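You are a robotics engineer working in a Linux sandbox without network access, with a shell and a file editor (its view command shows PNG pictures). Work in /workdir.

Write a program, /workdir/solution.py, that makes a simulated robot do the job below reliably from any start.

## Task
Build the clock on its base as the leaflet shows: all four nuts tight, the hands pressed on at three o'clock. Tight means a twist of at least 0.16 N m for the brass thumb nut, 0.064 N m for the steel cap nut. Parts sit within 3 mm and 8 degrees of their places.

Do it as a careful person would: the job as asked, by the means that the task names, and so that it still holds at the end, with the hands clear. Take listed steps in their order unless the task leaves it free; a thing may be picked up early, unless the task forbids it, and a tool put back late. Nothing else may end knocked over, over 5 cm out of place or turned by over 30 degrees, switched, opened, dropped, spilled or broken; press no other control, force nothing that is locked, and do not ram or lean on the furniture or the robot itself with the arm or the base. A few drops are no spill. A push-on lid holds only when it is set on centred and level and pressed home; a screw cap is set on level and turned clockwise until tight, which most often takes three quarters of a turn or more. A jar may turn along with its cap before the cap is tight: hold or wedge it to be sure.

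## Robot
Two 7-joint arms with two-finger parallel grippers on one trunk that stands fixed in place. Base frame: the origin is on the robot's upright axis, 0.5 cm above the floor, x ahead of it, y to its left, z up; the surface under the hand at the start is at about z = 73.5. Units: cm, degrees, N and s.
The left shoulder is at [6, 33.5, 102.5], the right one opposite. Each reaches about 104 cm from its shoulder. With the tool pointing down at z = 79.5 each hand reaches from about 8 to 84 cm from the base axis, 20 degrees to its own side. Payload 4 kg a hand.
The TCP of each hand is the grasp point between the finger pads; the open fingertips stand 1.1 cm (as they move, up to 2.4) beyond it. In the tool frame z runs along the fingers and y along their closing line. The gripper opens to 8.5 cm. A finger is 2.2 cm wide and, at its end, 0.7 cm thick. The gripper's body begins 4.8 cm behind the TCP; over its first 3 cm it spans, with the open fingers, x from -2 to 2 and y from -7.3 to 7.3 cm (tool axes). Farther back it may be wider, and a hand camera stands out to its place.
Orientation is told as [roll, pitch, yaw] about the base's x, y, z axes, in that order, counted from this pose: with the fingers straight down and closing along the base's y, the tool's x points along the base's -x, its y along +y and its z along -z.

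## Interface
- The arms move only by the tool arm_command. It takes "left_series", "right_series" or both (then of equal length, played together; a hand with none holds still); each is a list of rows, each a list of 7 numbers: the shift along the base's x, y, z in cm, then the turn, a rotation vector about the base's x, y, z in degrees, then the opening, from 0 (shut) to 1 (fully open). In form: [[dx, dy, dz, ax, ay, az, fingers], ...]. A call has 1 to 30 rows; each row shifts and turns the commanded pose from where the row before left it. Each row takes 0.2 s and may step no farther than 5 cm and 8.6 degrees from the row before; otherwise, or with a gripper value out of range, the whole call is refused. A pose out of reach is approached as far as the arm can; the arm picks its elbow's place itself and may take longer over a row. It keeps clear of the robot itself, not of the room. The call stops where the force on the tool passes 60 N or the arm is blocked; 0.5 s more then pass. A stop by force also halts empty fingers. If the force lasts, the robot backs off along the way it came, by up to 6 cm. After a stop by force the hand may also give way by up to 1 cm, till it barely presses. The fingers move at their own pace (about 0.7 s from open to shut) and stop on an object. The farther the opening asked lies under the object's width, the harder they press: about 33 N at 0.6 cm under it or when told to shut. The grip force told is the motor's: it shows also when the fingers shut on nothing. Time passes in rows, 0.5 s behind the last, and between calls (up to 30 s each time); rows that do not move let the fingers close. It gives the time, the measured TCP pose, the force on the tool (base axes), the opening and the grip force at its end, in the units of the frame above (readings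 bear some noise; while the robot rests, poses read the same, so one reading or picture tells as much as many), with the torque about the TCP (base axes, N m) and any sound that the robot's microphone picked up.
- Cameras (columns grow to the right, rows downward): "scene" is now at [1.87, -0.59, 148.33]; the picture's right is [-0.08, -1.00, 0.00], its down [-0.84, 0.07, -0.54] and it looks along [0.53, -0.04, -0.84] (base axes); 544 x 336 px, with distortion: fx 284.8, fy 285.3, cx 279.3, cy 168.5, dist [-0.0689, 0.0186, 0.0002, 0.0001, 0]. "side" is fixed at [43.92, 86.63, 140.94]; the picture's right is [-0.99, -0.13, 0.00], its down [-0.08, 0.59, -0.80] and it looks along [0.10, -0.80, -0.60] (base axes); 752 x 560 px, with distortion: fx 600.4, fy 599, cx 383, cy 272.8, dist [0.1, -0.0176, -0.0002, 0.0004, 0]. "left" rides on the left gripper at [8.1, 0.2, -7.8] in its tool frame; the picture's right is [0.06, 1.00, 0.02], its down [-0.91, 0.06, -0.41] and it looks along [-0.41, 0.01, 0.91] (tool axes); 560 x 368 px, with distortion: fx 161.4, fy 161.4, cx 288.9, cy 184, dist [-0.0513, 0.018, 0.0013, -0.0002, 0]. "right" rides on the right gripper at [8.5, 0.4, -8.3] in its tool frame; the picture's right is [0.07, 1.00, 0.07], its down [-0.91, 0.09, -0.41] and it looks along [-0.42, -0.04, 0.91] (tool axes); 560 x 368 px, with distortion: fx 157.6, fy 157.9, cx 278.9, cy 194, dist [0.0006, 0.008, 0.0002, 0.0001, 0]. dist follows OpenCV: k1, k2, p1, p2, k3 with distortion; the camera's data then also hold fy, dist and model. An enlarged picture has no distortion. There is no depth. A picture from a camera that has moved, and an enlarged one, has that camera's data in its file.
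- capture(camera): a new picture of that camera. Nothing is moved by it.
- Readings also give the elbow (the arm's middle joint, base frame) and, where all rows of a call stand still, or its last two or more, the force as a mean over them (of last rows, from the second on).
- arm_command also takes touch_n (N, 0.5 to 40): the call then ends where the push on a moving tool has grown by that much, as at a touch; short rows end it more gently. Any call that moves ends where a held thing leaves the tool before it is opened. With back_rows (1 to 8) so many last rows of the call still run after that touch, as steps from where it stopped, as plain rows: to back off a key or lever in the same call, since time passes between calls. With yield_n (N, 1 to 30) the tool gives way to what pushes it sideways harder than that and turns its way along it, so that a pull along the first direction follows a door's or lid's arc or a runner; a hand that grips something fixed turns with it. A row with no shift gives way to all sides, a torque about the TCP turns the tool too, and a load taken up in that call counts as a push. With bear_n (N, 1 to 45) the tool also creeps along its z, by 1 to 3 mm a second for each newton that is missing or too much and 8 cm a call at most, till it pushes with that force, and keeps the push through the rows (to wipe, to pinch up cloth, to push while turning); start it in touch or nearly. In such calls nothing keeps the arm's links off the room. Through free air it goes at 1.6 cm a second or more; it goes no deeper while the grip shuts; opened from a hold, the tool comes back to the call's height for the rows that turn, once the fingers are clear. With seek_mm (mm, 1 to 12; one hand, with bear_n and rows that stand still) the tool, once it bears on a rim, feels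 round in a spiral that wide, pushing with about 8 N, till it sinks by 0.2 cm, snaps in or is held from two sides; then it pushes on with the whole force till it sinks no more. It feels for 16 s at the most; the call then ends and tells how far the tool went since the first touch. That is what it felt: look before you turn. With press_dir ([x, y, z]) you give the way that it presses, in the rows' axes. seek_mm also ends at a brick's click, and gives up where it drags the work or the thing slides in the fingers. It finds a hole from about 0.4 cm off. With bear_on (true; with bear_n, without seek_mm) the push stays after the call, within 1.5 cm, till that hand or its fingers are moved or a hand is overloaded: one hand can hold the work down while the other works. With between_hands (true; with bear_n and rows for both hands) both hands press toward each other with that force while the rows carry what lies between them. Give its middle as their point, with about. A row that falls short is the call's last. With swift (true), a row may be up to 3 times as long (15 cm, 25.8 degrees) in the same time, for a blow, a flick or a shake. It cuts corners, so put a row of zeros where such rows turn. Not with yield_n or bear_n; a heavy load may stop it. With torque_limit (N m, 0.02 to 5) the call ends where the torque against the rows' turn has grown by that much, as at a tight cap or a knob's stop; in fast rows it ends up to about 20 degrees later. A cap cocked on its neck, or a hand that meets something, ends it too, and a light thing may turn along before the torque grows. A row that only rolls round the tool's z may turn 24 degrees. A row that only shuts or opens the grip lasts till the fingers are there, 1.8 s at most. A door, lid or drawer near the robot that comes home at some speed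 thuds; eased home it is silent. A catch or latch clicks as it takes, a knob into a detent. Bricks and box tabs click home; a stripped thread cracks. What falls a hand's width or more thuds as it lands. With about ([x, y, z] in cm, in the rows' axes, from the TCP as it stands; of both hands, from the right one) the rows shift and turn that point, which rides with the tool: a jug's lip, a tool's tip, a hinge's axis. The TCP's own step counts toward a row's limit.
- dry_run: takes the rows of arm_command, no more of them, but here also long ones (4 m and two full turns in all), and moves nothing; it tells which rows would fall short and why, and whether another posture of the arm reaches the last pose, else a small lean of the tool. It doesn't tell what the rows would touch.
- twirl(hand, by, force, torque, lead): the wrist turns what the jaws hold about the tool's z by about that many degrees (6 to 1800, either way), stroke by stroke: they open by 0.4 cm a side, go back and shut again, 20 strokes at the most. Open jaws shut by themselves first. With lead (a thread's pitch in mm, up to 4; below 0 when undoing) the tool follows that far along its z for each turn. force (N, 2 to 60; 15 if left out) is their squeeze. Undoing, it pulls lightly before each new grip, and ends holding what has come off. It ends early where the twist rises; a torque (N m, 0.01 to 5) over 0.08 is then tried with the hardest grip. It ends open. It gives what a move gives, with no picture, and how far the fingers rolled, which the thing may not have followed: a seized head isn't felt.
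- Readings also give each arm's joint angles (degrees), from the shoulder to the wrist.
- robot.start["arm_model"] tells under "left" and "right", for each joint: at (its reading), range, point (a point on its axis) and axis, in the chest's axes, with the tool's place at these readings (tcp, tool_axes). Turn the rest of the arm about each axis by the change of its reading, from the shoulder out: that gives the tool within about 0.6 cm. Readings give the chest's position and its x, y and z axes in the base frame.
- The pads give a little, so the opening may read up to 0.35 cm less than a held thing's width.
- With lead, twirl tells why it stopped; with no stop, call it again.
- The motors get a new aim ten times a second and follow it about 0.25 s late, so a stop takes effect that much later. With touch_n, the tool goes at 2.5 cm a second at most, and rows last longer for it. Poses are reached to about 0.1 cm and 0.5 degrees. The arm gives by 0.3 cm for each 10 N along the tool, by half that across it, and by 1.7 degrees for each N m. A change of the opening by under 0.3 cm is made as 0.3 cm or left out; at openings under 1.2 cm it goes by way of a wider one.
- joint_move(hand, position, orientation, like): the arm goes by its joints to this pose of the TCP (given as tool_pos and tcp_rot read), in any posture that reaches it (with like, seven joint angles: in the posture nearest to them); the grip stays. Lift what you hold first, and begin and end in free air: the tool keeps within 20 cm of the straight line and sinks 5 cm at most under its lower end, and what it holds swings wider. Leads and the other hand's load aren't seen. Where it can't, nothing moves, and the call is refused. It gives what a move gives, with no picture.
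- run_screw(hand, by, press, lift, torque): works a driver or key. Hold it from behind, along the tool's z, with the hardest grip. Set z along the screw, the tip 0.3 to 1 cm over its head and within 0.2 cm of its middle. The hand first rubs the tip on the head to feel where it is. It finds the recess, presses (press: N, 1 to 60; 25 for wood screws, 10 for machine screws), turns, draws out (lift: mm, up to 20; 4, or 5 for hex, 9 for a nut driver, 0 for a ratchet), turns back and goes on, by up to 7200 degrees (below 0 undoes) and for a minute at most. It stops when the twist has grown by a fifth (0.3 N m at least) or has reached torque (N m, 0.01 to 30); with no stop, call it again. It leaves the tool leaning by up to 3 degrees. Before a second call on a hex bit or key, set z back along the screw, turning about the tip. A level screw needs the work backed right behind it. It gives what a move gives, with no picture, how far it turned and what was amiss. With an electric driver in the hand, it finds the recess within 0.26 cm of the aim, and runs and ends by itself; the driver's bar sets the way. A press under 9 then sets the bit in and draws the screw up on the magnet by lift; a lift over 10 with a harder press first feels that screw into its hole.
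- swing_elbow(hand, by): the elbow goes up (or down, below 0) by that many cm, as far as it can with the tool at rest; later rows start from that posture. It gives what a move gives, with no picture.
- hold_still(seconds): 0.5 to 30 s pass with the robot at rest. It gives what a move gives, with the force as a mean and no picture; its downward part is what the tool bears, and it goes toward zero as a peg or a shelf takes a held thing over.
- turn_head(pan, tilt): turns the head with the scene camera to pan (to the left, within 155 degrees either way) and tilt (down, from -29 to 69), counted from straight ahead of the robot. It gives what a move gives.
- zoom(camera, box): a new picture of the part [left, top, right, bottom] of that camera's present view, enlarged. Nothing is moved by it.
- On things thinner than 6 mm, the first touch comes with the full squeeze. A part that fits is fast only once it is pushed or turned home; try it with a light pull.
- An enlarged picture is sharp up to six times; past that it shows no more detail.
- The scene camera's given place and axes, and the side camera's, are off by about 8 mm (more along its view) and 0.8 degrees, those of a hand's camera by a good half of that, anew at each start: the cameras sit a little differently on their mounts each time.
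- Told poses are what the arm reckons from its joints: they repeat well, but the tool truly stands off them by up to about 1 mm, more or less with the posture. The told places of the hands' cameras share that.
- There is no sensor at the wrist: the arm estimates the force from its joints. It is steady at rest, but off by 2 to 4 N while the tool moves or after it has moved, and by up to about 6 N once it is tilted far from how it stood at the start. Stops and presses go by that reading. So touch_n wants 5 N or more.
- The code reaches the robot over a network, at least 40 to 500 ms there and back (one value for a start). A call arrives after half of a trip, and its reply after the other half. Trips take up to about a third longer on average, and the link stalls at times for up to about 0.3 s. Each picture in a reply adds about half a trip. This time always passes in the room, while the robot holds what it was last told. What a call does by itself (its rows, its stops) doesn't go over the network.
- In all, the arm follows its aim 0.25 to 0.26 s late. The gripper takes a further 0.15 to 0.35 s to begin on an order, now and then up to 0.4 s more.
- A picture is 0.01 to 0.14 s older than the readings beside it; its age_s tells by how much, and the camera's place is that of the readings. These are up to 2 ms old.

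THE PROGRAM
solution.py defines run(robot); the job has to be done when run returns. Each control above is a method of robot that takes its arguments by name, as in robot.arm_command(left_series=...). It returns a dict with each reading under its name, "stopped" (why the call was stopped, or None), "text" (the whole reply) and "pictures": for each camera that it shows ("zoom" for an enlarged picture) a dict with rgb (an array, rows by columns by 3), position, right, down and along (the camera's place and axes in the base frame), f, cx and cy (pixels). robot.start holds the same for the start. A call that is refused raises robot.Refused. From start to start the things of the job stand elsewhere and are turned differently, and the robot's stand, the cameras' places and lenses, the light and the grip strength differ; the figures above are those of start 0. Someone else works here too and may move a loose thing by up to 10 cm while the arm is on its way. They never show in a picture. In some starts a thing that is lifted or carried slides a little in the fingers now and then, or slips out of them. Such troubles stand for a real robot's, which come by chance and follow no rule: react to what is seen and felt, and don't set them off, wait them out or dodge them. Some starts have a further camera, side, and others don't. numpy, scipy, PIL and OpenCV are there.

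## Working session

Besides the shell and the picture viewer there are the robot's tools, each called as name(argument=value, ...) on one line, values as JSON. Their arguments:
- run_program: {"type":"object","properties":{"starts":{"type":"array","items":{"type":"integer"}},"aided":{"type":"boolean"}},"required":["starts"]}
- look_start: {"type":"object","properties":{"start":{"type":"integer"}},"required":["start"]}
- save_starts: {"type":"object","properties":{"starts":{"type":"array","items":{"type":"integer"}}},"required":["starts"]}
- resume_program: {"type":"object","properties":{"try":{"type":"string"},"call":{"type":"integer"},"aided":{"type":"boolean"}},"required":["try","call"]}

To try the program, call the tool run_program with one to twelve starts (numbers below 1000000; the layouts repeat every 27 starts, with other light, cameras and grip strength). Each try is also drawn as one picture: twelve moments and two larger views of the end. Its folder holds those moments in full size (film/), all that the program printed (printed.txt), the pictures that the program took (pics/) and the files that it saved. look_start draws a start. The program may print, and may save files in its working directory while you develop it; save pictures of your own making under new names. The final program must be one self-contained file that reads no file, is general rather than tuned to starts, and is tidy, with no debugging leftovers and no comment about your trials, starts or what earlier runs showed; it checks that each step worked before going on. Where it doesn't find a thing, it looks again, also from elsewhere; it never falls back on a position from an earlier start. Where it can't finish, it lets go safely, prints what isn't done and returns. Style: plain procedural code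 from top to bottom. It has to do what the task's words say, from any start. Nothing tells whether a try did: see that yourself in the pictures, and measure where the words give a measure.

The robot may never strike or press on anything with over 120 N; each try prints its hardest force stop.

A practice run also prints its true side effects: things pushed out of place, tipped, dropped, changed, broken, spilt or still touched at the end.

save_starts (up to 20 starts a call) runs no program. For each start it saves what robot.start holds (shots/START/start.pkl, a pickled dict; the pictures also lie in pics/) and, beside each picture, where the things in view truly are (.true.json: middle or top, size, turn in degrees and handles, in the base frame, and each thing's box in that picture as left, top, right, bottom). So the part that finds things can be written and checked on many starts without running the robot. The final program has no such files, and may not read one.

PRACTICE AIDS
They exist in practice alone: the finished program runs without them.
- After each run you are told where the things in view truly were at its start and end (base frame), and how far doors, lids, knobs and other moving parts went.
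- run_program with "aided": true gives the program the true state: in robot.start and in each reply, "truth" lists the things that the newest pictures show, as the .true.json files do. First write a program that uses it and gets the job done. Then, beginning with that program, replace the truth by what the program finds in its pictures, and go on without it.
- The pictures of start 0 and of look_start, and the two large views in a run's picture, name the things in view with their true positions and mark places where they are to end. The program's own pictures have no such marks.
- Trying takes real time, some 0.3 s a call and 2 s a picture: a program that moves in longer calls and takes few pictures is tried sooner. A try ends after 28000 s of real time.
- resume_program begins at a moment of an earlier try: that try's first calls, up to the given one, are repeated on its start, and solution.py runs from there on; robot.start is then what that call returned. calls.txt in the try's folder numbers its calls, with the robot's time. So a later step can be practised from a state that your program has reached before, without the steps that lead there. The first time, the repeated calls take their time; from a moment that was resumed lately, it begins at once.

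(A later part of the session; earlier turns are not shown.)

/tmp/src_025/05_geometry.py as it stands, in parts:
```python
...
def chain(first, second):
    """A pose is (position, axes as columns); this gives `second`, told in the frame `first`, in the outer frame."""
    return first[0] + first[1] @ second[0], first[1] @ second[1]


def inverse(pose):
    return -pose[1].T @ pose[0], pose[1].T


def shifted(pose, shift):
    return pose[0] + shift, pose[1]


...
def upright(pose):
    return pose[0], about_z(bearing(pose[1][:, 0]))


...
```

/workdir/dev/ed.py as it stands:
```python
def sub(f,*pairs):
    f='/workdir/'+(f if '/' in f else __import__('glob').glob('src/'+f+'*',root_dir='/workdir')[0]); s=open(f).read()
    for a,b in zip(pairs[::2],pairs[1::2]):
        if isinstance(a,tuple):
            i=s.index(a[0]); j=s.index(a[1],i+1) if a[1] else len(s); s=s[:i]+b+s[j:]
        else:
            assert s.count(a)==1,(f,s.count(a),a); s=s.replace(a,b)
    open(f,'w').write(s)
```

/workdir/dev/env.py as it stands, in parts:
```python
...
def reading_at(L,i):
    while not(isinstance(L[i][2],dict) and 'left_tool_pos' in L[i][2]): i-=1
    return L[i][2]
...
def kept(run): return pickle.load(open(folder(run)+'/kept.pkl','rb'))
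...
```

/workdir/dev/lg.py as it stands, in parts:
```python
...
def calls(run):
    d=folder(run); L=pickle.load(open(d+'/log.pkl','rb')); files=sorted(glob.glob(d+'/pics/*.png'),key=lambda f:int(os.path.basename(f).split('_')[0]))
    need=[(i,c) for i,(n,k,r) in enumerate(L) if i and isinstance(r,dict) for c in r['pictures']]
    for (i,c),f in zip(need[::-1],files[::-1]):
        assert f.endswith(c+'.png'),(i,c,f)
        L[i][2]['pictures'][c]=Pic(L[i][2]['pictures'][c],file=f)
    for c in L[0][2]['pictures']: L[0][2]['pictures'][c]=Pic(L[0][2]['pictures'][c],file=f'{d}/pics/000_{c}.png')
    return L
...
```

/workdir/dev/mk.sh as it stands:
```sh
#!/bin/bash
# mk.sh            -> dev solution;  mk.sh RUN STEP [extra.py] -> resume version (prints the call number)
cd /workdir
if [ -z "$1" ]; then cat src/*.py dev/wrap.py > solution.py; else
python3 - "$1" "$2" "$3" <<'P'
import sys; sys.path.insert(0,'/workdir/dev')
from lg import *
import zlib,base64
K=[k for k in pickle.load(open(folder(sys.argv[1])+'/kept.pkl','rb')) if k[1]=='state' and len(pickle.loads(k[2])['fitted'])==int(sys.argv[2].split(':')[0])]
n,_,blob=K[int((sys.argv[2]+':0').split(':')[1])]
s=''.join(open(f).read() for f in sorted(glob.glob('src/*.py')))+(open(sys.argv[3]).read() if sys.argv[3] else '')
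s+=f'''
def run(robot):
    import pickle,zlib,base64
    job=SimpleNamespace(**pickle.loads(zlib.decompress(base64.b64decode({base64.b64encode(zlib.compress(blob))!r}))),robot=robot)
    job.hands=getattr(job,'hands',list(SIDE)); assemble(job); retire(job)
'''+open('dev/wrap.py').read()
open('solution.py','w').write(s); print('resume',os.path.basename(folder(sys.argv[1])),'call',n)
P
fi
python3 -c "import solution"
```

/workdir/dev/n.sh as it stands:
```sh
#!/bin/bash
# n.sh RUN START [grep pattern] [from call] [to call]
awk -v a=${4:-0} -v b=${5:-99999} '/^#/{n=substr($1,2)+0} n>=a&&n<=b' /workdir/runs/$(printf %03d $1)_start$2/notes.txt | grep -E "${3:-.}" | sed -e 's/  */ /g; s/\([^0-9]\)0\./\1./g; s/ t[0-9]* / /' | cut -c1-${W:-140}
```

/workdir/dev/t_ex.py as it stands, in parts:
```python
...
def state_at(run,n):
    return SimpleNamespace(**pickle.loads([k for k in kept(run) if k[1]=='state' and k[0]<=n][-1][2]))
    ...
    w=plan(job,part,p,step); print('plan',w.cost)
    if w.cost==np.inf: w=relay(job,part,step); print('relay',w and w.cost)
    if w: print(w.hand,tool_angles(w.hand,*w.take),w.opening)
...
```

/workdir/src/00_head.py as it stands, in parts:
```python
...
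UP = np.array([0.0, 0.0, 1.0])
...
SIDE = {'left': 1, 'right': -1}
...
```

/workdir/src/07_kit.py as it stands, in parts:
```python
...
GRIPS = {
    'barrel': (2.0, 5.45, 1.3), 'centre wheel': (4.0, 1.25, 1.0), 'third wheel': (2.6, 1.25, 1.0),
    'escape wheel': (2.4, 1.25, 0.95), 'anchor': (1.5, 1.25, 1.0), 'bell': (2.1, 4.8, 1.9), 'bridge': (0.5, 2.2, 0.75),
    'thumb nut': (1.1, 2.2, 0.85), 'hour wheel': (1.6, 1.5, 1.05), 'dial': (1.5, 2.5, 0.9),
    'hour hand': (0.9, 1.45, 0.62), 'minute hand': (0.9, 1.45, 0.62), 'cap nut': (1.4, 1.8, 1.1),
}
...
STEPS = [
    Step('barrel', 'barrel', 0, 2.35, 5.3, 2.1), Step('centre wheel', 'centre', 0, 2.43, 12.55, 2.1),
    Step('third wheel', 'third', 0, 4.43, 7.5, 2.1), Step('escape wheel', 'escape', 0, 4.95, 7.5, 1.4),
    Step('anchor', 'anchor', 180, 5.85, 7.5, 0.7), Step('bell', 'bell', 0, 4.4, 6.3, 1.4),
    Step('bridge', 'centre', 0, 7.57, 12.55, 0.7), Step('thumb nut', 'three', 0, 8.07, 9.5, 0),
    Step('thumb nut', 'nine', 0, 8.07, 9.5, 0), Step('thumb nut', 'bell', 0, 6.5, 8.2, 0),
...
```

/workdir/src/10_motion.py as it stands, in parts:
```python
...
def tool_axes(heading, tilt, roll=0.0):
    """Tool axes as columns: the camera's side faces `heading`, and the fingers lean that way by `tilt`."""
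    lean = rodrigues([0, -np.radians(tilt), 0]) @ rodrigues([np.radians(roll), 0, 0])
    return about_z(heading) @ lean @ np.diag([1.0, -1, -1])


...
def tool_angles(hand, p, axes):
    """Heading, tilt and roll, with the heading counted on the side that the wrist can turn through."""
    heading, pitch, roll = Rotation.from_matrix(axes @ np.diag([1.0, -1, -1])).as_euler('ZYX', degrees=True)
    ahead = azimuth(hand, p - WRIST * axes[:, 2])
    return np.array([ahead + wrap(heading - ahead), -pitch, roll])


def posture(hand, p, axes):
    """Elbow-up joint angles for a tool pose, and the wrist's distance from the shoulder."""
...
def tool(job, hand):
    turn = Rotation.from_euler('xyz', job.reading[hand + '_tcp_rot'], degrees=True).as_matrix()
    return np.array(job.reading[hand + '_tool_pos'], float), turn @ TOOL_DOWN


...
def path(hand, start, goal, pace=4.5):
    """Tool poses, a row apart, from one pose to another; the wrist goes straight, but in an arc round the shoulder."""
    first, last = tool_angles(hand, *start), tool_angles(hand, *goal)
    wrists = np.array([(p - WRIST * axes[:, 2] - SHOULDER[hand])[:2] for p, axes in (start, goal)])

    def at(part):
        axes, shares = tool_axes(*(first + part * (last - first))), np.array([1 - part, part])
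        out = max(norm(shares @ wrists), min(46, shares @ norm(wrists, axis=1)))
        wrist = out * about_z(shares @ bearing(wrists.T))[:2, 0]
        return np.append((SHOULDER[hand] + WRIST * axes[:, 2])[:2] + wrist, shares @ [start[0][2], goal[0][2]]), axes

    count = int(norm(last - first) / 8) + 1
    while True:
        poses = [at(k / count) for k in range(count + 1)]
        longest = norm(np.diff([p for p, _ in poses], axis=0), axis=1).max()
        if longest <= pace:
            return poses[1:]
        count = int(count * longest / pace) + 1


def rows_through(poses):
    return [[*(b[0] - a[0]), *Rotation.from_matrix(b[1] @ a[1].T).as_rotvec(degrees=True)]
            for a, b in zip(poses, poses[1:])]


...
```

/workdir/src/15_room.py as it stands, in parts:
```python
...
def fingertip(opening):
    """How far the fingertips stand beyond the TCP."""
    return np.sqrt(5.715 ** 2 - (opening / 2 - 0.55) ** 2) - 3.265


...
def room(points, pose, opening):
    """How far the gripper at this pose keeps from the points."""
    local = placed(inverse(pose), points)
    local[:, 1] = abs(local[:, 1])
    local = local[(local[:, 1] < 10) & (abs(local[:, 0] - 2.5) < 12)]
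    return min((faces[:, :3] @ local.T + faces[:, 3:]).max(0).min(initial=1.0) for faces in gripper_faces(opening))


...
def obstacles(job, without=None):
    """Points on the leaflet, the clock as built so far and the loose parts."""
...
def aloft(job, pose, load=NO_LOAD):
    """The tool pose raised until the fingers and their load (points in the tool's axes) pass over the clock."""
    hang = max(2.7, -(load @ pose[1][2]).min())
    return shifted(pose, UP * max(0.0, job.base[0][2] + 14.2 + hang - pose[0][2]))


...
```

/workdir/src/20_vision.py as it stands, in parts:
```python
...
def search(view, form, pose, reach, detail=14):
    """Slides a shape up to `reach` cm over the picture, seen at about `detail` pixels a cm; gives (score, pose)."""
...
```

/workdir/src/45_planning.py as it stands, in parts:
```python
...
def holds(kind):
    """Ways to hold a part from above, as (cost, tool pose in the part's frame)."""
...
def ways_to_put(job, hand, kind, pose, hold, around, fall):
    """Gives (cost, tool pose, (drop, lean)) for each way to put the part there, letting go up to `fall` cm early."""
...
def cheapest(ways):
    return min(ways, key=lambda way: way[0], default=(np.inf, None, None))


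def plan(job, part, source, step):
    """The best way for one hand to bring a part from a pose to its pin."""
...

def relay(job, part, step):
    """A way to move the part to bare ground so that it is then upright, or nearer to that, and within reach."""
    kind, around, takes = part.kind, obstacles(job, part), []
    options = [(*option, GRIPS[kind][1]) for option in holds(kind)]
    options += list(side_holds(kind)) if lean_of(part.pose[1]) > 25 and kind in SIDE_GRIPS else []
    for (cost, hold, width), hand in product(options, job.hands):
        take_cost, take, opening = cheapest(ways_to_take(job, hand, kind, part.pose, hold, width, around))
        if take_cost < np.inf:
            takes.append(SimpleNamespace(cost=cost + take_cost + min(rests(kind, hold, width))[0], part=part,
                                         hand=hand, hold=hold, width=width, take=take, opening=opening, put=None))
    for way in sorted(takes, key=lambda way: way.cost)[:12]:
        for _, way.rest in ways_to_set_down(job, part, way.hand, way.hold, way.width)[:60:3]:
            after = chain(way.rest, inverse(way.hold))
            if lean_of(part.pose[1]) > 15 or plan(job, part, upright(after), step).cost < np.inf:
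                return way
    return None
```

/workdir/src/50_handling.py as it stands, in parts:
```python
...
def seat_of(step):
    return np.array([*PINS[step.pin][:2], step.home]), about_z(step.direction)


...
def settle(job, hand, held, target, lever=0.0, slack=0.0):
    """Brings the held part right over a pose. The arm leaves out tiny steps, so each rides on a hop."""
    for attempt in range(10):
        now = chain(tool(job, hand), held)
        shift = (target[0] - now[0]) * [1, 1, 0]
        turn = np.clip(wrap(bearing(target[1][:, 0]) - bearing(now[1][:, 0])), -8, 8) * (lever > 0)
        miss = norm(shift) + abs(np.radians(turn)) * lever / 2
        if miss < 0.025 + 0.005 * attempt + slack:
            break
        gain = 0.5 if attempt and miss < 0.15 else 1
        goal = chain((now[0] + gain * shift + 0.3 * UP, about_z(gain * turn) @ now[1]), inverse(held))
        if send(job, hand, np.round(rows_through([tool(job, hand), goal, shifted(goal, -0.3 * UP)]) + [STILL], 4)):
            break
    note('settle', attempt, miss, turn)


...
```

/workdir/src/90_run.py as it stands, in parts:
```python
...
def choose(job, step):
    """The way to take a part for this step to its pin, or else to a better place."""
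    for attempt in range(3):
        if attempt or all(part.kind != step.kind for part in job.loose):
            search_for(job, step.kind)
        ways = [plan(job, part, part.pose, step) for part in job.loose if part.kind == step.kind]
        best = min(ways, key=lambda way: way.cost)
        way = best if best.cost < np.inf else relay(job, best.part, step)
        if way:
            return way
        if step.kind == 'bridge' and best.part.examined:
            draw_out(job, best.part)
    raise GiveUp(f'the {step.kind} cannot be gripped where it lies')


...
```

```bash
cd /workdir; python3 dev/odd.py 33 | cut -c1-240; W=170 dev/n.sh 33 288 . 235 | tail -45; W=150 dev/n.sh 33 283 "seated (minute|cap)|press "; ls runs/033_start283/film
```

```text
278  | anchor anchor #304 gate1 | bell bell #318 LOST x.59 again | hour hand centre #887 SLIP LOST x.62 again SLIP LOST x.69 again | cap nut centre #1088 seek gate1
279  | bell bell #308 LOST x.57 again
280  | cap nut centre #982 seek gate1
281  | anchor anchor #265 RELAY x.64 again gate1 | cap nut centre #1028 seek gate1 PUSH
282  | barrel barrel #127 SLIP LOST x.49 x.48 x.16 x.06 x.16 again | thumb nut three #454 SLIP LOST x.71 x.6 x.73 again PUSH | minute hand centre #1017 RELAY x.72 again
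283 
284  | bridge centre #385 ROCK | dial centre #792 RELAY x.85 again
285  | third wheel third #218 SLIP LOST x.67 again | dial centre #893 gate1
286  | bridge centre #390 ROCK ROCK | minute hand centre #1055 gate1
287  | anchor anchor #259 SLIP LOST x.56 again SLIP LOST x.67 again | bridge centre #411 SLIP LOST x.86 again
288  | anchor anchor #309 reach gate1 REFUSED
289  | minute hand centre #876 RELAY x.8 again
#237 spot escape wheel .62 off [ .11 .18 -1.04] tilt 0
#241 inspect escape wheel .68 off [. .18 .04] tilt 0 lean .0
#244 take escape wheel [-.02 .04 -.06] 1.2 False
#246 in hand escape wheel .69 [-.02 -.02 . ] lean .39 off [.06 .17 .07] tilt 1 1.2
#254 locate 8 [.01 .01 .01] [.17 .06 .04] off [ .09 .08 -.03] tilt 0
#255 in hand escape wheel .77 [.04 .05 . ] lean .4 off [.14 .08 .16] tilt 0 1.2
#258 in hand escape wheel .73 [ . -.02 . ] lean .4 off [.1 .07 .02] tilt 0 1.2
#260 settle 2 .02 .0
#261 gate 0 -.53 [-.1, 1.5, 1.2]
#262 lowered .23 0 [-2.8, 2.9, 4.8] 1.15
#268 seated escape wheel 2 .56 [.05 .02 .06] -.0 true off [ .07 .14 -.08] tilt 0
#268 state 4
#268 == anchor anchor direct right 12.2 [-70.5 48. . ] [77.19 47.38] 1.25 2.65
#272 spot anchor .64 off [-.07 .1 -.04] .3 tilt 0
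#276 inspect anchor .74 off [-.06 .1 -.05] .4 tilt 0 lean .0
#279 take anchor [ .05 .05 -.03] 1.2 False
#281 in hand anchor .79 [.02 .02 . ] lean .13 off [-.09 .08 -.02] .5 tilt 0 1.2
#289 locate 9 [.02 .02 .04] [-.17 -.06 .03] off [-.08 .02 -. ] tilt 0
#290 in hand anchor .7 [-.02 -.05 . ] lean 8.04 off [-.16 .02 .35] .3 tilt 8 1.2
#293 in hand anchor .77 [ . -. .] lean 7.96 off [-.14 .03 .38] .2 tilt 8 1.2
#295 settle 2 .03 -.0
#296 gate 0 -.13 [.8, .4, 10.8]
#298 in hand anchor .73 [ .05 .02 -. ] lean 7.92 off [-.16 .04 .38] .3 tilt 8 1.2
#307 settle 9 .07 .0
#309 >> ['right hand out of reach, approached as far as the arm can: row 3 (row 3: joint 3, 4 at its end (1 is', 'the right tool went since the first touch: [1.09, .41, -
#309 gate 1 -1.45 [11.7, -4.6, 4.8]
#309 lowered -.5 .7 [11.7, -4.6, 4.8] 1.2
#315 seated anchor 2 .2 [-.02 -.02 .28] 18.59 true off [-1.21 .05 1.75] -41.5 tilt 62
#315 REFUSED arm_command row 2 steps farther than a row can; nothing moved
#318 calls 318 real 1062 cpu 106
#911 press 12 [ .04 .06 -. ] .71 [-2.2, -1.0, 6.0]
#912 press 22 [ . .06 -.11] heard: snap .71 [-9.8, -5.5, 22.5]
#959 seated minute hand 2 .71 [-.05 .01 .1 ] -1.05 true off [-.04 -.05 .63] 1.2 tilt 6
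#965 press 12 [ .03 .04 -. ] .75 [-3.0, -3.7, 9.3]
#966 press 22 [ .09 .07 -.12] heard: snap .68 [-8.1, -5.8, 24.0]
#973 seated minute hand 2 .72 [ . -.01 -.03] .12 true off [-.04 .01 .03] .2 tilt 0
#1012 seated cap nut 2 .6 [-.01 .02 .57] -.0 true off [-.01 .03 -.63] tilt 0
#1081 seated cap nut 2 .62 [.02 .01 .05] -.0 true off [ .01 .02 -.06] tilt 0
00_0s.png
01_45s.png
02_99s.png
03_189s.png
04_292s.png
05_464s.png
06_676s.png
07_835s.png
08_1034s.png
09_1357s.png
10_1672s.png
11_2014s.png
```

View /workdir/runs/033_start283/film.png

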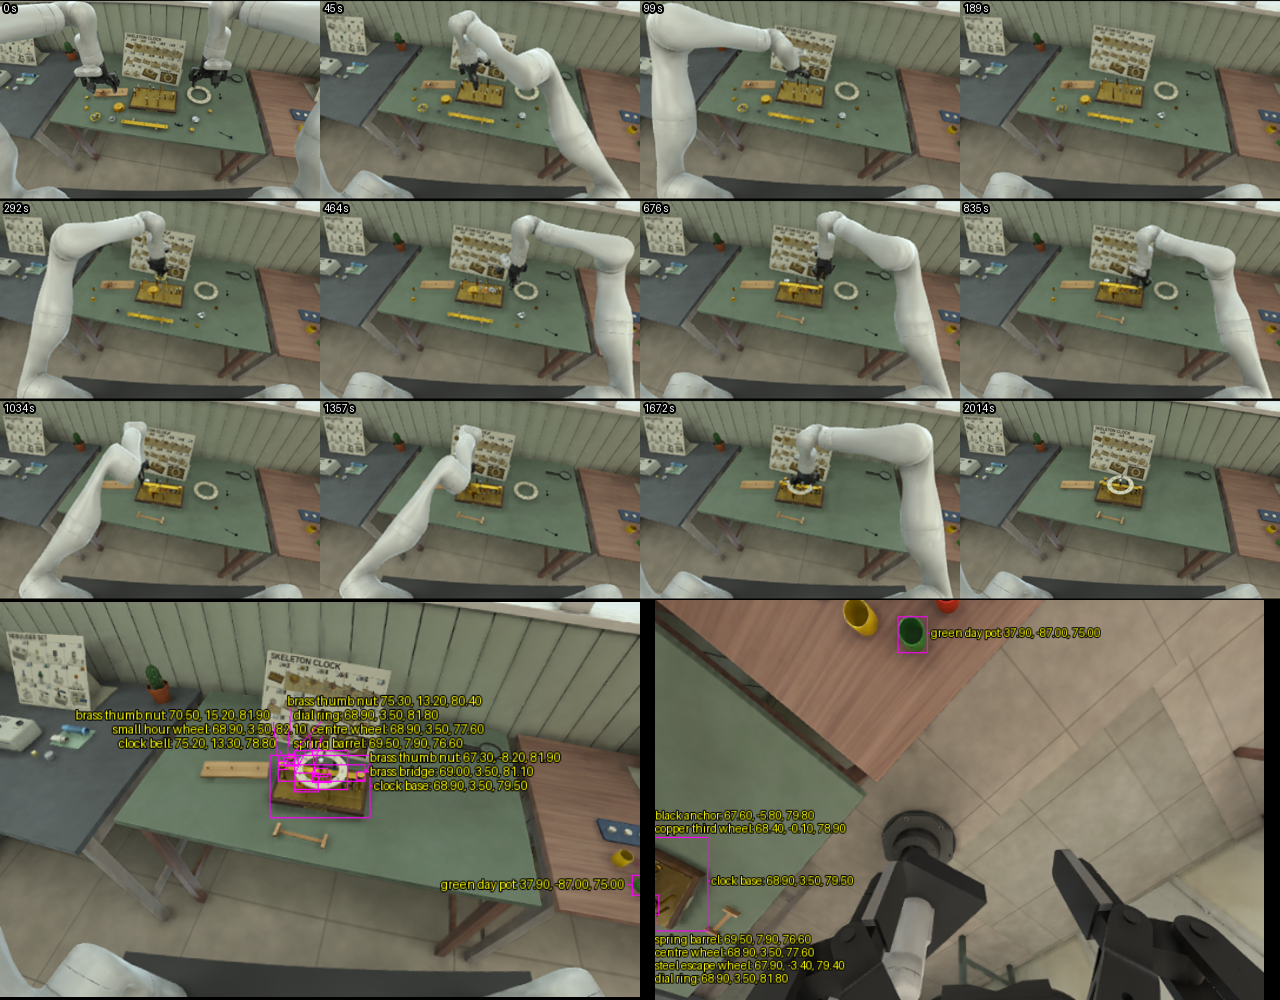

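```bash
cd /workdir; grep -h "== anchor" runs/02[5-9]_*/notes.txt runs/03*/notes.txt | grep direct | sed 's/  */ /g' | awk '{printf "%s ",$8}' | tr ' ' '\n' | sort -n | tr '\n' ' '; echo; grep -H "== anchor" runs/*_start{18,45,72,99,207}/notes.txt 2>/dev/null | cut -c1-170; cd dev; cat > t_an.py <<'E'
from t_ex import *
job=state_at('33_288',268); step=STEPS[4]; part=[p for p in job.loose if p.kind=='anchor'][0]
around,target=obstacles(job,part),chain(job.base,seat_of(step))
for hand in job.hands:
  for cost,hold in holds('anchor'):
    at=chain(target,hold); a=tool_angles(hand,*at)
    r=[round(room(around,shifted(at,UP*d),1.75),2) for d in (0,.7)]
    pc,put,m=cheapest(ways_to_put(job,hand,'anchor',target,hold,around,step.fall))
    q,span=posture(hand,*at)
    if max(r)>-0.1 and span<77: print(hand,a.round(),'room',r,'span',round(span,1),round(posture(hand,*aloft(job,at))[1],1),'cost',round(cost+pc,1),m)
L=calls('33_288')
for i in (279,282,291,295,307,309): print(i,L[i][2].get('right_joint angles'), posture('right',*tool(SimpleNamespace(reading=reading_at(L,i)),'right')))
print([j['range'] for j in L[0][2]['arm_model']['right']['joints']] if 'joints' in L[0][2]['arm_model']['right'] else L[0][2]['arm_model']['right'].keys())
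E
python3 t_an.py
```

```text
1.49 1.49 1.49 1.49 1.5 1.5 1.5 1.51 1.51 1.51 1.52 1.55 1.56 1.57 1.6 1.62 1.63 1.68 1.7 1.7 1.71 1.72 1.77 1.77 1.79 1.8 1.94 1.96 1.99 2.01 2.02 2.04 2.07 2.09 2.1 2.16 2.22 2.76 2.96 2.97 3.02 3.02 3.07 3.08 3.13 3.13 3.38 3.39 3.41 3.62 5.47 6.13 12.16 12.2 
runs/025_start18/notes.txt:#281 t415 == anchor anchor direct right 12.16 [-70.5  48.    0. ] [77.22 47.38] 1.25 2.65
runs/025_start18/notes.txt:#332 t503 == anchor anchor direct left 3.38 [-59.53  22.    -0.  ] [-49.04  22.  ] 1.25 2.65
right [86. 12.  0.] room [np.float64(0.06), np.float64(0.1)] span 75.3 76.8 cost inf None
right [-49.  22.   0.] room [np.float64(0.02), np.float64(0.13)] span 76.2 77.5 cost inf None
right [86. 22.  0.] room [np.float64(-0.18), np.float64(0.06)] span 72.9 74.3 cost inf (0.7, -4)
right [-49.  32.   0.] room [np.float64(-0.03), np.float64(0.06)] span 75.7 76.7 cost inf None
right [-49.  37.  -0.] room [np.float64(0.0), np.float64(0.06)] span 75.6 76.4 cost inf None
right [-49.  42.  -0.] room [np.float64(-0.07), np.float64(0.06)] span 75.5 76.2 cost inf None
right [-49.  48.   0.] room [np.float64(-0.11), np.float64(-0.01)] span 75.6 76.1 cost inf None
left [131.  -0.   0.] room [np.float64(0.15), np.float64(0.48)] span 76.7 78.2 cost inf None
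left [86. -0.  0.] room [np.float64(0.15), np.float64(0.48)] span 76.9 78.5 cost inf None
left [-94.  12.   0.] room [np.float64(0.02), np.float64(0.02)] span 75.0 76.4 cost inf (0.7, 8)
left [-49.  12.   0.] room [np.float64(0.02), np.float64(0.02)] span 71.1 72.6 cost 5.2 (0.7, 4)
left [-94.  22.   0.] room [np.float64(0.02), np.float64(0.13)] span 73.5 74.9 cost inf (0.7, 8)
left [-49.  22.   0.] room [np.float64(0.02), np.float64(0.13)] span 66.2 67.7 cost 2.9 (0.7, 0)
left [-94.  32.   0.] room [np.float64(-0.03), np.float64(0.06)] span 72.5 73.5 cost inf (0.7, 4)
left [-49.  32.   0.] room [np.float64(-0.03), np.float64(0.06)] span 61.5 62.8 cost 5.8 (0.7, 4)
left [-94.  37.   0.] room [np.float64(0.0), np.float64(0.06)] span 72.1 73.0 cost inf (0.7, 4)
left [-49.  37.  -0.] room [np.float64(0.0), np.float64(0.06)] span 59.3 60.4 cost 6.6 (0.7, 4)
left [-94.  42.   0.] room [np.float64(-0.07), np.float64(0.06)] span 71.8 72.5 cost inf (0, 0)
left [-49.  42.  -0.] room [np.float64(-0.07), np.float64(0.06)] span 57.3 58.2 cost 7.7 (0.7, 4)
left [-94.  48.   0.] room [np.float64(-0.11), np.float64(-0.01)] span 71.6 72.1 cost inf (0, 0)
left [-49.  48.   0.] room [np.float64(-0.11), np.float64(-0.01)] span 55.2 55.8 cost 12.3 (0.7, 8)
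279 [43.5, 76.3, 0.9, 43.3, 43.3, 84.2, -125.3] (array([  43.53 ,   76.696,    0.   ,   42.416,   44.016,   84.891, -125.405]), np.float64(68.6302078942643))
282 [-0.9, 69.3, -48.4, 55.8, 55.6, 23.8, -17.0] (array([ 16.603,  60.988,   0.   ,  56.667, -42.021,  20.943,  46.179]), np.float64(64.89161153752616))
291 [0.3, 83.8, -88.4, 20.1, 39.9, 80.8, 63.7] (array([  8.301,  74.32 ,   0.   ,  20.608, -48.684,  83.018,  79.545]), np.float64(72.33972815675426))
295 [-1.3, 88.8, -86.5, 23.9, 39.2, 75.4, 66.7] (array([  8.279,  77.667,   0.   ,  25.107, -49.933,  77.803,  85.892]), np.float64(71.78013759329176))
307 [-2.7, 89.3, -88.4, 27.4, 42.2, 73.2, 64.6] (array([  8.351,  76.583,   0.   ,  28.342, -50.019,  75.561,  87.209]), np.float64(71.3109255297717))
309 [6.8, 91.6, -85.9, 3.4, 34.5, 84.8, 75.7] (array([  7.605,  89.971,   0.   ,   1.91 , -51.534,  86.795,  77.284]), np.float64(73.54723283827575))
dict_keys(['at', 'range', 'point', 'axis', 'slides', 'tcp', 'tool_axes'])
```

```bash
cd /workdir; grep -H "== .* direct" runs/02[5-9]_*/notes.txt runs/03[023]*/notes.txt | sed 's/  */ /g; s/runs.//; s/.notes.txt//' | python3 -c "
import sys,re
for l in sys.stdin:
    c=float(re.search(r'direct \w+ ([\d.]+)',l).group(1))
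    if c>4.5: print(l.strip()[:130])
"
```

```text
025_start14:#875 t1412 == dial centre direct left 5.49 [11.58 48. -0. ] [-93.03 48. ] 2.5 3.9
025_start17:#276 t454 == escape wheel escape direct left 5.55 [-34.11 11.82 11.91] [ 5.66 48. ] 1.25 2.65
025_start18:#281 t415 == anchor anchor direct right 12.16 [-70.5 48. 0. ] [77.22 47.38] 1.25 2.65
025_start21:#123 t95 == barrel barrel direct right 5.22 [30. 32. -0.] [-28.57 32. ] 5.45 6.85
025_start21:#296 t464 == anchor anchor direct right 6.13 [40.5 32. -0. ] [-78.57 31.91] 1.25 2.65
025_start22:#287 t452 == anchor anchor direct right 5.47 [-40.5 12. 0. ] [78.85 11.97] 1.25 2.65
028_start24:#28 t884 == bridge centre direct left 7.07 [-95.43 -0. 0. ] [-100.54 -0. ] 2.2 3.6
030_start214:#143 t188 == barrel barrel direct left 4.57 [-90. 12. 0.] [-99.4 12. ] 5.45 6.85
032_start275:#126 t134 == barrel barrel direct left 5.35 [-70. 32. 0.] [-41.87 32. ] 5.45 6.85
033_start288:#268 t443 == anchor anchor direct right 12.2 [-70.5 48. 0. ] [77.19 47.38] 1.25 2.65
```

```bash
cd /workdir/dev; python3 - <<'E'
from ed import sub
sub('45', '''def relay(job, part, step):
    """A way to move the part to bare ground so that it is then upright, or nearer to that, and within reach."""''',
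'''def relay(job, part, step, limit):
    """A way to move the part to bare ground so that it is more upright, or can be fitted at a cost under the limit."""''',
 "plan(job, part, upright(after), step).cost < np.inf:", "plan(job, part, upright(after), step).cost < limit:")
sub('90', '''        way = best if best.cost < np.inf else relay(job, best.part, step)
        if way:
            return way
''', '''        for limit in (6, np.inf):
            way = best if best.cost < limit else relay(job, best.part, step, limit - 1)
            if way:
                return way
''')
sub('10', ('    count = int(norm(last - first) / 8) + 1', 'def rows_through'), '''    count = int(norm(last - first) / 8) + 1
    while True:
        poses = [at(k / count) for k in range(count + 1)]
        excess = (norm(np.reshape(rows_through(poses), (-1, 2, 3)), axis=2) / [pace, 8.3]).max()
        if excess <= 1:
            return poses[1:]
        count = int(count * excess) + 1


''')
sub('50', "        gain = 0.5 if attempt and miss < 0.15 else 1\n", "        gain = 0.5 if attempt and miss < 0.15 else min(1, 2 / miss)\n")
sub('dev/t_ex.py','relay(job,part,step)','relay(job,part,step,np.inf)')
E
cat > t_an.py <<'E'
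from t_ex import *
job=state_at('33_288',268); step=STEPS[4]
t=time.time(); w=choose(job,step); print(time.time()-t,w.hand,w.cost,w.put,tool_angles(w.hand,*w.take),w.rest[0])
print(plan(job,w.part,upright(chain(w.rest,inverse(w.hold))),step).cost)
rng=np.random.default_rng(0); t=time.time(); worst=0
for k in range(500):
    a,b=[(rng.uniform([20,-40,80],[80,60,110]),tool_axes(rng.uniform(-180,180),rng.uniform(-60,66),rng.uniform(-30,30))) for _ in 'ab']
    R=np.array(rows_through([a]+path('left',a,b))); worst=np.maximum(worst,[norm(R[:,:3],axis=1).max(),norm(R[:,3:],axis=1).max()])
print(worst,(time.time()-t)/500)
E
python3 t_an.py; cd ..; for s in 278 280 281; do W=150 dev/n.sh 33 $s "cap nut|gate|first touch" 950 | grep -A8 "in hand" | tail -8 | head -6; done
```

```text
0.8850409984588623 right 0.8986801462556968 None [19.5 -0.   0. ] [ 58.367 -16.353  76.205]
3.297906639900109
[4.5   8.297] 0.004829910278320313
#1076 in hand cap nut .74 [ . .01 -. ] lean .1 off [ .02 -.03 .15] tilt 1 1.81
#1079 in hand cap nut .71 [-.02 -.01 . ] lean .1 off [ .02 -.02 .1 ] tilt 1 1.81
#1082 gate 0 -.28 [-.5, 2.4, 7.2]
#1084 in hand cap nut .73 [-.04 -.02 . ] lean .1 off [ .02 -.01 -.04] tilt 0 1.81
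#1088 >> ['the left tool went since the first touch: [-.09, .08, .01]', 'stopped in row 3 (left hand): it sank and bears again, or is held from two si
#1088 gate 1 -.26 [-.3, 2.2, 1.0]
#967 in hand cap nut .68 [-.02 . . ] lean .14 off [.13 .02 .14] tilt 0 1.77
#970 in hand cap nut .68 [-.01 .05 . ] lean .22 off [ .17 -.04 .1 ] tilt 0 1.77
#974 gate 0 -.27 [2.6, -.7, 2.6]
#976 in hand cap nut .69 [ .05 -.01 . ] lean .14 off [.12 .04 .17] tilt 0 1.77
#982 >> ['the right tool went since the first touch: [.08, .05, -.01]', 'stopped in row 3 (right hand): it sank and bears again, or is held from two s
#982 gate 1 -.28 [.8, -1.5, .0]
#1014 in hand cap nut .75 [ .01 -.01 . ] lean .22 off [-.04 .01 .03] tilt 0 1.78
#1017 in hand cap nut .73 [-.03 .01 . ] lean .22 off [-.03 .05 -.01] tilt 0 1.78
#1021 gate 0 -.3 [-.8, -.8, 6.9]
#1023 in hand cap nut .76 [ .02 -.01 . ] lean .3 off [-.02 .01 .01] tilt 0 1.78
#1028 >> ['the right tool went since the first touch: [-.04, -.02, -.01]', 'stopped in row 3 (right hand): it sank and bears again, or is held from tw
#1028 gate 1 -.32 [-.4, -.2, 3.5]
```

```bash
cd /workdir; python3 - <<'E'
import glob,re,collections
G=collections.defaultdict(list)
for f in sorted(glob.glob('runs/02[2-9]_*/notes.txt')+glob.glob('runs/03[023]_*/notes.txt')):
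    kind=None; cur=None
    for l in open(f):
        m=re.search(r'== (.*) \w+ (direct|RELAY)',l)
        if m: kind=m.group(1); cur=[]; G[kind].append(cur)
        m=re.search(r' gate (\d) (\S+)',l)
        if m and cur is not None: cur.append(float(m.group(2)))
print(sorted(x[0] for x in G['cap nut'] if x))
for k,v in G.items(): print(k,len(v),[x for x in v if len(x)>1])
E
```

```text
[-0.46, -0.42, -0.41, -0.41, -0.4, -0.4, -0.4, -0.39, -0.38, -0.38, -0.38, -0.37, -0.36, -0.36, -0.35, -0.35, -0.35, -0.35, -0.34, -0.34, -0.33, -0.33, -0.32, -0.32, -0.32, -0.32, -0.31, -0.3, -0.29, -0.29, -0.28, -0.27, -0.27, -0.24, -0.19]
barrel 47 []
centre wheel 42 []
third wheel 41 []
escape wheel 41 []
anchor 45 [[-0.25, -1.68], [0.31, -0.34], [-0.14, -1.17], [-0.01, -0.09, -0.86], [-0.15, -0.53], [-0.13, -0.6], [-0.18, -0.71], [-0.17, -0.51], [-0.28, -0.47], [-0.13, -1.45]]
bell 40 []
bridge 39 []
thumb nut 115 []
hour wheel 36 []
dial 39 [[-0.1, -0.45]]
hour hand 39 [[-0.2, -0.57]]
minute hand 42 [[-0.14, -0.51], [-0.27, -0.6]]
cap nut 35 [[-0.29, -0.31], [-0.29, -0.28], [-0.24, -0.48], [-0.19, -0.43], [-0.27, -0.37], [-0.28, -0.26], [-0.27, -0.28], [-0.3, -0.32]]
```

```bash
cd /workdir; python3 - <<'E'
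import glob,re,numpy as np
np.set_printoptions(precision=2,suppress=True)
V=lambda s:np.array(s.split(),float)
for f in sorted(glob.glob('runs/02[2-9]_*/notes.txt')+glob.glob('runs/03[023]_*/notes.txt')):
    on=False
    for l in open(f):
        if '== ' in l:
            on='== anchor' in l and 'direct' in l
            if on: head=re.sub(' +',' ',l.split('direct')[1].strip())[:-10]; lo=ih=None
        if not on: continue
        m=re.search(r'off \[(.*?)\]',l)
        if ' locate ' in l and m: lo=V(m.group(1))
        if ' in hand ' in l: ih=m and V(m.group(1)); lean=re.search(r'lean (\S+)',l).group(1)
        if ' settle ' in l: st=l.split()[3:5]
        if ' gate 0' in l:
            print(f[5:-10],head,'lean',lean,'settle',*st,'err',(ih-lo)[:2] if lo is not None and ih is not None else '',l.split('gate 0')[1].strip())
E
```

```text
025_start14 left 1.72 [-58.5 -0. 0. ] [94.34 -0. ] lean 0.14 settle 1 0.02 err  -0.53 [-2.0, 0.0, -2.5]
025_start15 right 1.99 [205.5 -0. 0. ] [-18.31 -0. ] lean 0.41 settle 1 0.02 err  -0.25 [-0.4, -0.1, 5.9]
025_start16 right 1.62 [22.5 -0. 0. ] [108.29 -0. ] lean 0.36 settle 3 0.03 err  -0.47 [2.6, 0.9, 2.8]
025_start17 right 1.5 [-22.5 -0. 0. ] [72.99 -0. ] lean 0.14 settle 4 0.04 err  -0.57 [1.1, -0.4, -2.2]
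025_start18 right 12.16 [-70.5 48. 0. ] [77.22 47.38] lean 7.81 settle 2 0.01 err  0.31 [0.0, -1.0, 3.7]
025_start18 left 3.38 [-59.53 22. -0. ] [-49.04 22. ] lean 0.47 settle 4 0.03 err  -0.62 [0.8, 0.9, 0.8]
025_start19 left 3.07 [-55.5 22. 0. ] [-64.74 22. ] lean 0.14 settle 1 0.02 err  -0.63 [-0.1, 0.0, 1.1]
025_start20 left 2.97 [-19.5 22. -0. ] [-55.19 22. ] lean 0.21 settle 1 0.02 err  -0.14 [-2.9, 1.8, 4.7]
025_start21 right 6.13 [40.5 32. -0. ] [-78.57 31.91] lean 4.3 settle 3 0.03 err  -0.01 [-4.0, 0.5, 3.8]
025_start22 right 5.47 [-40.5 12. 0. ] [78.85 11.97] lean 3.93 settle 2 0.03 err  -0.63 [-1.1, -1.7, -1.4]
025_start23 left 1.49 [-16.5 -0. 0. ] [76.15 -0. ] lean 0.14 settle 2 0.03 err  -0.63 [-0.2, -0.4, -1.3]
025_start24 left 3.41 [100.5 22. 0. ] [-78.27 22. ] lean 0.14 settle 9 0.06 err  -0.15 [-0.2, 4.8, 4.7]
030_start213 left 3.39 [100.5 22. 0. ] [-78.12 22. ] lean 0.51 settle 2 0.03 err [ 0.02 -0.01] -0.53 [0.1, 0.8, 2.9]
030_start214 left 1.51 [13.91 -0. 0. ] [108.2 -0. ] lean 0.22 settle 1 0.01 err [0.04 0.02] -0.55 [-0.7, -0.3, -0.7]
030_start241 left 1.5 [13.5 -0. 0. ] [108.1 -0. ] lean 0.2 settle 5 0.03 err [-0.07  0.  ] -0.56 [-0.6, -0.1, 2.1]
032_start204 right 2.22 [205.5 -0. 0. ] [-18.42 -0. ] lean 0.1 settle 6 0.03 err [0.07 0.02] -0.63 [-0.9, 1.9, 0.8]
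032_start212 left 1.49 [-16.5 -0. 0. ] [76.13 -0. ] lean 0.22 settle 1 0.02 err [-0.05 -0.09] -0.61 [0.6, 0.8, 0.7]
032_start218 right 1.77 [109.5 -0. 0. ] [71.56 -0. ] lean 0.22 settle 1 0.03 err [ 0.   -0.02] -0.62 [-1.3, 0.2, -0.2]
032_start268 left 1.51 [13.5 -0. 0. ] [108.04 -0. ] lean 0.2 settle 1 0.02 err [-0.01 -0.05] -0.53 [-0.3, -1.8, -0.5]
032_start270 left 1.55 [-37.5 -0. 0. ] [-65.54 -0. ] lean 0.45 settle 2 0.02 err [-0.03  0.  ] -0.53 [-0.9, -1.6, 1.3]
032_start271 left 3.13 [101.82 22. 0. ] [-50.42 22. ] lean 0.21 settle 9 0.07 err [-0.03  0.02] -0.13 [-4.9, 0.4, 7.2]
032_start272 right 1.77 [109.5 -0. 0. ] [71.47 -0. ] lean 0.45 settle 1 0.02 err [0.03 0.05] -0.57 [-1.6, -1.5, -0.1]
032_start273 right 1.7 [103.5 -0. 0. ] [54.65 -0. ] lean 0.1 settle 1 0.03 err [ 0.03 -0.03] -0.5 [1.2, 0.6, 1.8]
032_start274 left 1.56 [-124.5 -0. 0. ] [79.59 -0. ] lean 0.28 settle 1 0.02 err [ 0.01 -0.03] -0.56 [-2.2, 1.7, 2.7]
032_start275 right 2.04 [-61.5 -0. 0. ] [90.64 -0. ] lean 0.2 settle 0 0.01 err [-0.02  0.01] -0.48 [0.5, 0.7, 1.0]
032_start276 left 2.09 [115.5 -0. 0. ] [89.66 -0. ] lean 0.1 settle 3 0.03 err [0.   0.06] -0.68 [-0.2, 0.7, 0.2]
032_start277 left 3.02 [-112.15 22. 0. ] [-41.03 22. ] lean 0.27 settle 9 0.1 err [0.07 0.02] -0.18 [-1.4, 1.6, 7.2]
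033_start278 right 1.8 [-115.5 -0. 0. ] [134.47 -0. ] lean 0.14 settle 1 0.02 err [-0.13  0.01] -0.17 [-2.7, -0.3, 6.5]
033_start279 left 1.71 [-124.5 -0. 0. ] [88.94 -0. ] lean 0.22 settle 0 0.01 err [ 0.08 -0.02] -0.55 [0.0, -0.2, -0.1]
033_start280 right 2.01 [127.5 -0. 0. ] [73.98 -0. ] lean 0.1 settle 1 0.01 err [ 0.04 -0.07] -0.51 [-1.3, -1.4, 0.4]
033_start281 right 1.94 [182.1 -0. 0. ] [54.75 -0. ] lean 0.2 settle 1 0.02 err [-0.03 -0.12] -0.28 [-1.8, -1.1, 8.4]
033_start282 left 3.62 [-97.5 22. 0. ] [-56.26 22. ] lean 0.3 settle 3 0.02 err [ 0.08 -0.09] -0.55 [-2.0, 0.9, 2.0]
033_start283 right 1.49 [ 4.5 -0. 0. ] [104.73 -0. ] lean 0.22 settle 1 0.0 err [0.  0.1] -0.62 [-0.4, -1.5, -0.3]
033_start284 left 1.63 [-58.5 -0. 0. ] [94.23 -0. ] lean 0.32 settle 2 0.03 err [-0.01  0.  ] -0.49 [0.1, -0.1, -0.8]
033_start285 right 2.16 [205.5 -0. 0. ] [-18.16 -0. ] lean 0.22 settle 0 0.02 err [-0.06  0.12] -0.53 [0.1, 0.5, 2.6]
033_start286 right 1.6 [22.5 -0. 0. ] [108.4 -0. ] lean 0.1 settle 3 0.01 err [ 0.02 -0.1 ] -0.48 [-1.3, 0.1, -1.1]
033_start287 right 1.49 [ 2.83 -0. 0. ] [73.24 -0. ] lean 0.22 settle 1 0.02 err [0.02 0.  ] -0.65 [-2.4, 0.2, 2.1]
033_start288 right 12.2 [-70.5 48. 0. ] [77.19 47.38] lean 7.96 settle 2 0.03 err [-0.06  0.01] -0.13 [0.8, 0.4, 10.8]
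033_start289 left 3.08 [-55.5 22. 0. ] [-64.61 22. ] lean 0.35 settle 3 0.02 err [-0.06 -0.05] -0.5 [-2.2, 4.2, 0.4]
```

```bash
cd /workdir/dev; cat > t_an.py <<'E'
from t_ex import *
job=state_at('33_288',268); step=STEPS[4]; part=[p for p in job.loose if p.kind=='anchor'][0]
around,target=obstacles(job,part),chain(job.base,seat_of(step))
height,width,depth=GRIPS['anchor']
for tilt in (12,22,32):
  for aside in (0,.15,.3,.55):
    axes=tool_axes(157.5,tilt); touch=UP*(height-depth+(1.1-aside)*np.sin(np.radians(tilt)))
    at=chain(target,(touch-axes@[-aside,0,fingertip(width)],axes))
    print(tilt,aside,np.array([[room(around,shifted(at,UP*d),o) for d in (0,.7,1.2,1.65,2,3)] for o in (1.25,1.75)]).round(2).tolist())
E
python3 t_an.py
```

```text
12 0 [[0.12, 0.06, 0.3, 0.34, 0.31, 0.33], [0.12, 0.06, 0.43, 0.34, 0.31, 0.34]]
12 0.15 [[0.06, -0.08, 0.29, 0.19, 0.28, 0.3], [0.06, 0.02, 0.29, 0.19, 0.28, 0.31]]
12 0.3 [[-0.08, -0.13, 0.14, 0.05, 0.18, 0.27], [0.02, 0.02, 0.14, 0.06, 0.18, 0.28]]
12 0.55 [[-0.23, -0.18, -0.09, -0.15, -0.06, 0.22], [0.02, -0.1, 0.06, -0.01, 0.06, 0.23]]
22 0 [[0.15, 0.3, 0.34, 0.39, 0.48, 0.74], [0.15, 0.32, 0.41, 0.4, 0.48, 0.75]]
22 0.15 [[0.11, 0.26, 0.28, 0.34, 0.35, 0.69], [0.11, 0.27, 0.28, 0.35, 0.35, 0.7]]
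22 0.3 [[-0.02, 0.21, 0.15, 0.29, 0.22, 0.63], [0.02, 0.22, 0.15, 0.3, 0.22, 0.64]]
22 0.55 [[-0.23, 0.12, -0.06, 0.14, 0.01, 0.55], [0.02, 0.13, 0.06, 0.14, 0.06, 0.56]]
32 0 [[0.17, 0.3, 0.39, 0.52, 0.39, 0.81], [0.17, 0.32, 0.4, 0.52, 0.39, 0.81]]
32 0.15 [[0.07, 0.3, 0.32, 0.46, 0.28, 0.79], [0.07, 0.3, 0.33, 0.46, 0.28, 0.79]]
32 0.3 [[-0.04, 0.29, 0.26, 0.36, 0.17, 0.77], [0.02, 0.29, 0.26, 0.36, 0.17, 0.77]]
32 0.55 [[-0.2, 0.16, 0.14, 0.18, -0.01, 0.74], [0.02, 0.16, 0.15, 0.18, 0.06, 0.74]]
```

```bash
cd /workdir/dev; python3 - <<'E'
from ed import sub
sub('45', ('    for tilt, aside, cost in ((0, 0, 0)', '        for extra, place, heading in places'), '''    slants = [(0, 0, 0), (0, 0.45, 0.6), (12, 0.3, 0.8), (22, 0.55, 1.3), (32, 0.7, 2), (37, 0.7, 2.6), (42, 0.7, 3.2),
              (48, 0.7, 4.5)] + [(12, -0.15, 0.8), (22, 0.1, 1.3), (32, 0.25, 2)] * (kind == 'anchor')
    for tilt, aside, cost in slants:
''')
E
cat > t_an.py <<'E'
from t_ex import *
for d in sorted(glob.glob('/workdir/runs/03[23]_*')+glob.glob('/workdir/runs/025_*')):
    run=os.path.basename(d).replace('_start','_')
    K=[pickle.loads(k[2]) for k in kept(run) if k[1]=='state']; K=[k for k in K if len(k['fitted'])==4]
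    if not K: continue
    job=SimpleNamespace(**K[0]); job.hands=list(SIDE)
    if not any(p.kind=='anchor' for p in job.loose): continue
    w=choose(job,STEPS[4]); r=''
    if not w.put: w=plan(job,w.part,upright(chain(w.rest,inverse(w.hold))),STEPS[4]); r='relay'
    a=tool_angles(w.hand,*w.put)
    if a[1]>1 or w.lean or r: print(run,r,w.hand,round(w.cost,1),a.round(),inverse(w.hold)[0].round(2),w.drop,w.lean)
E
python3 t_an.py; cd ..; dev/mk.sh
```

```text
025_18 relay left 2.2 [-49.  22.   0.] [-0.43  0.    3.26] 0 0
025_19  left 1.9 [-65.  12.   0.] [-0.01  0.    3.19] 0 0
025_20  left 2.2 [-55.  22.   0.] [-0.43  0.    3.26] 0 0
025_21  right 5.7 [-79.  32.   5.] [-0.75  0.    3.26] 0.7 4
025_22  left 3.1 [-57.  12.   0.] [-0.01  0.    3.19] 0 0
025_24  left 2.1 [-78.  12.   0.] [-0.01  0.    3.19] 0 0
032_271 relay left 1.9 [-50.  12.   0.] [-0.01  0.    3.19] 0 0
032_276  left 1.8 [-45.  12.   0.] [-0.01  0.    3.19] 0 0
032_277 relay left 2.2 [-41.  22.   0.] [-0.43  0.    3.26] 0 0
033_281 relay right 1.9 [-80.  12.   0.] [-0.01  0.    3.19] 0 0
033_282  left 2.3 [-56.  12.   0.] [-0.01  0.    3.19] 0 0
033_288 relay left 2.5 [-49.  22.   0.] [-0.43  0.    3.26] 0 0
033_289  left 1.9 [-65.  12.   0.] [-0.01  0.    3.19] 0 0
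```

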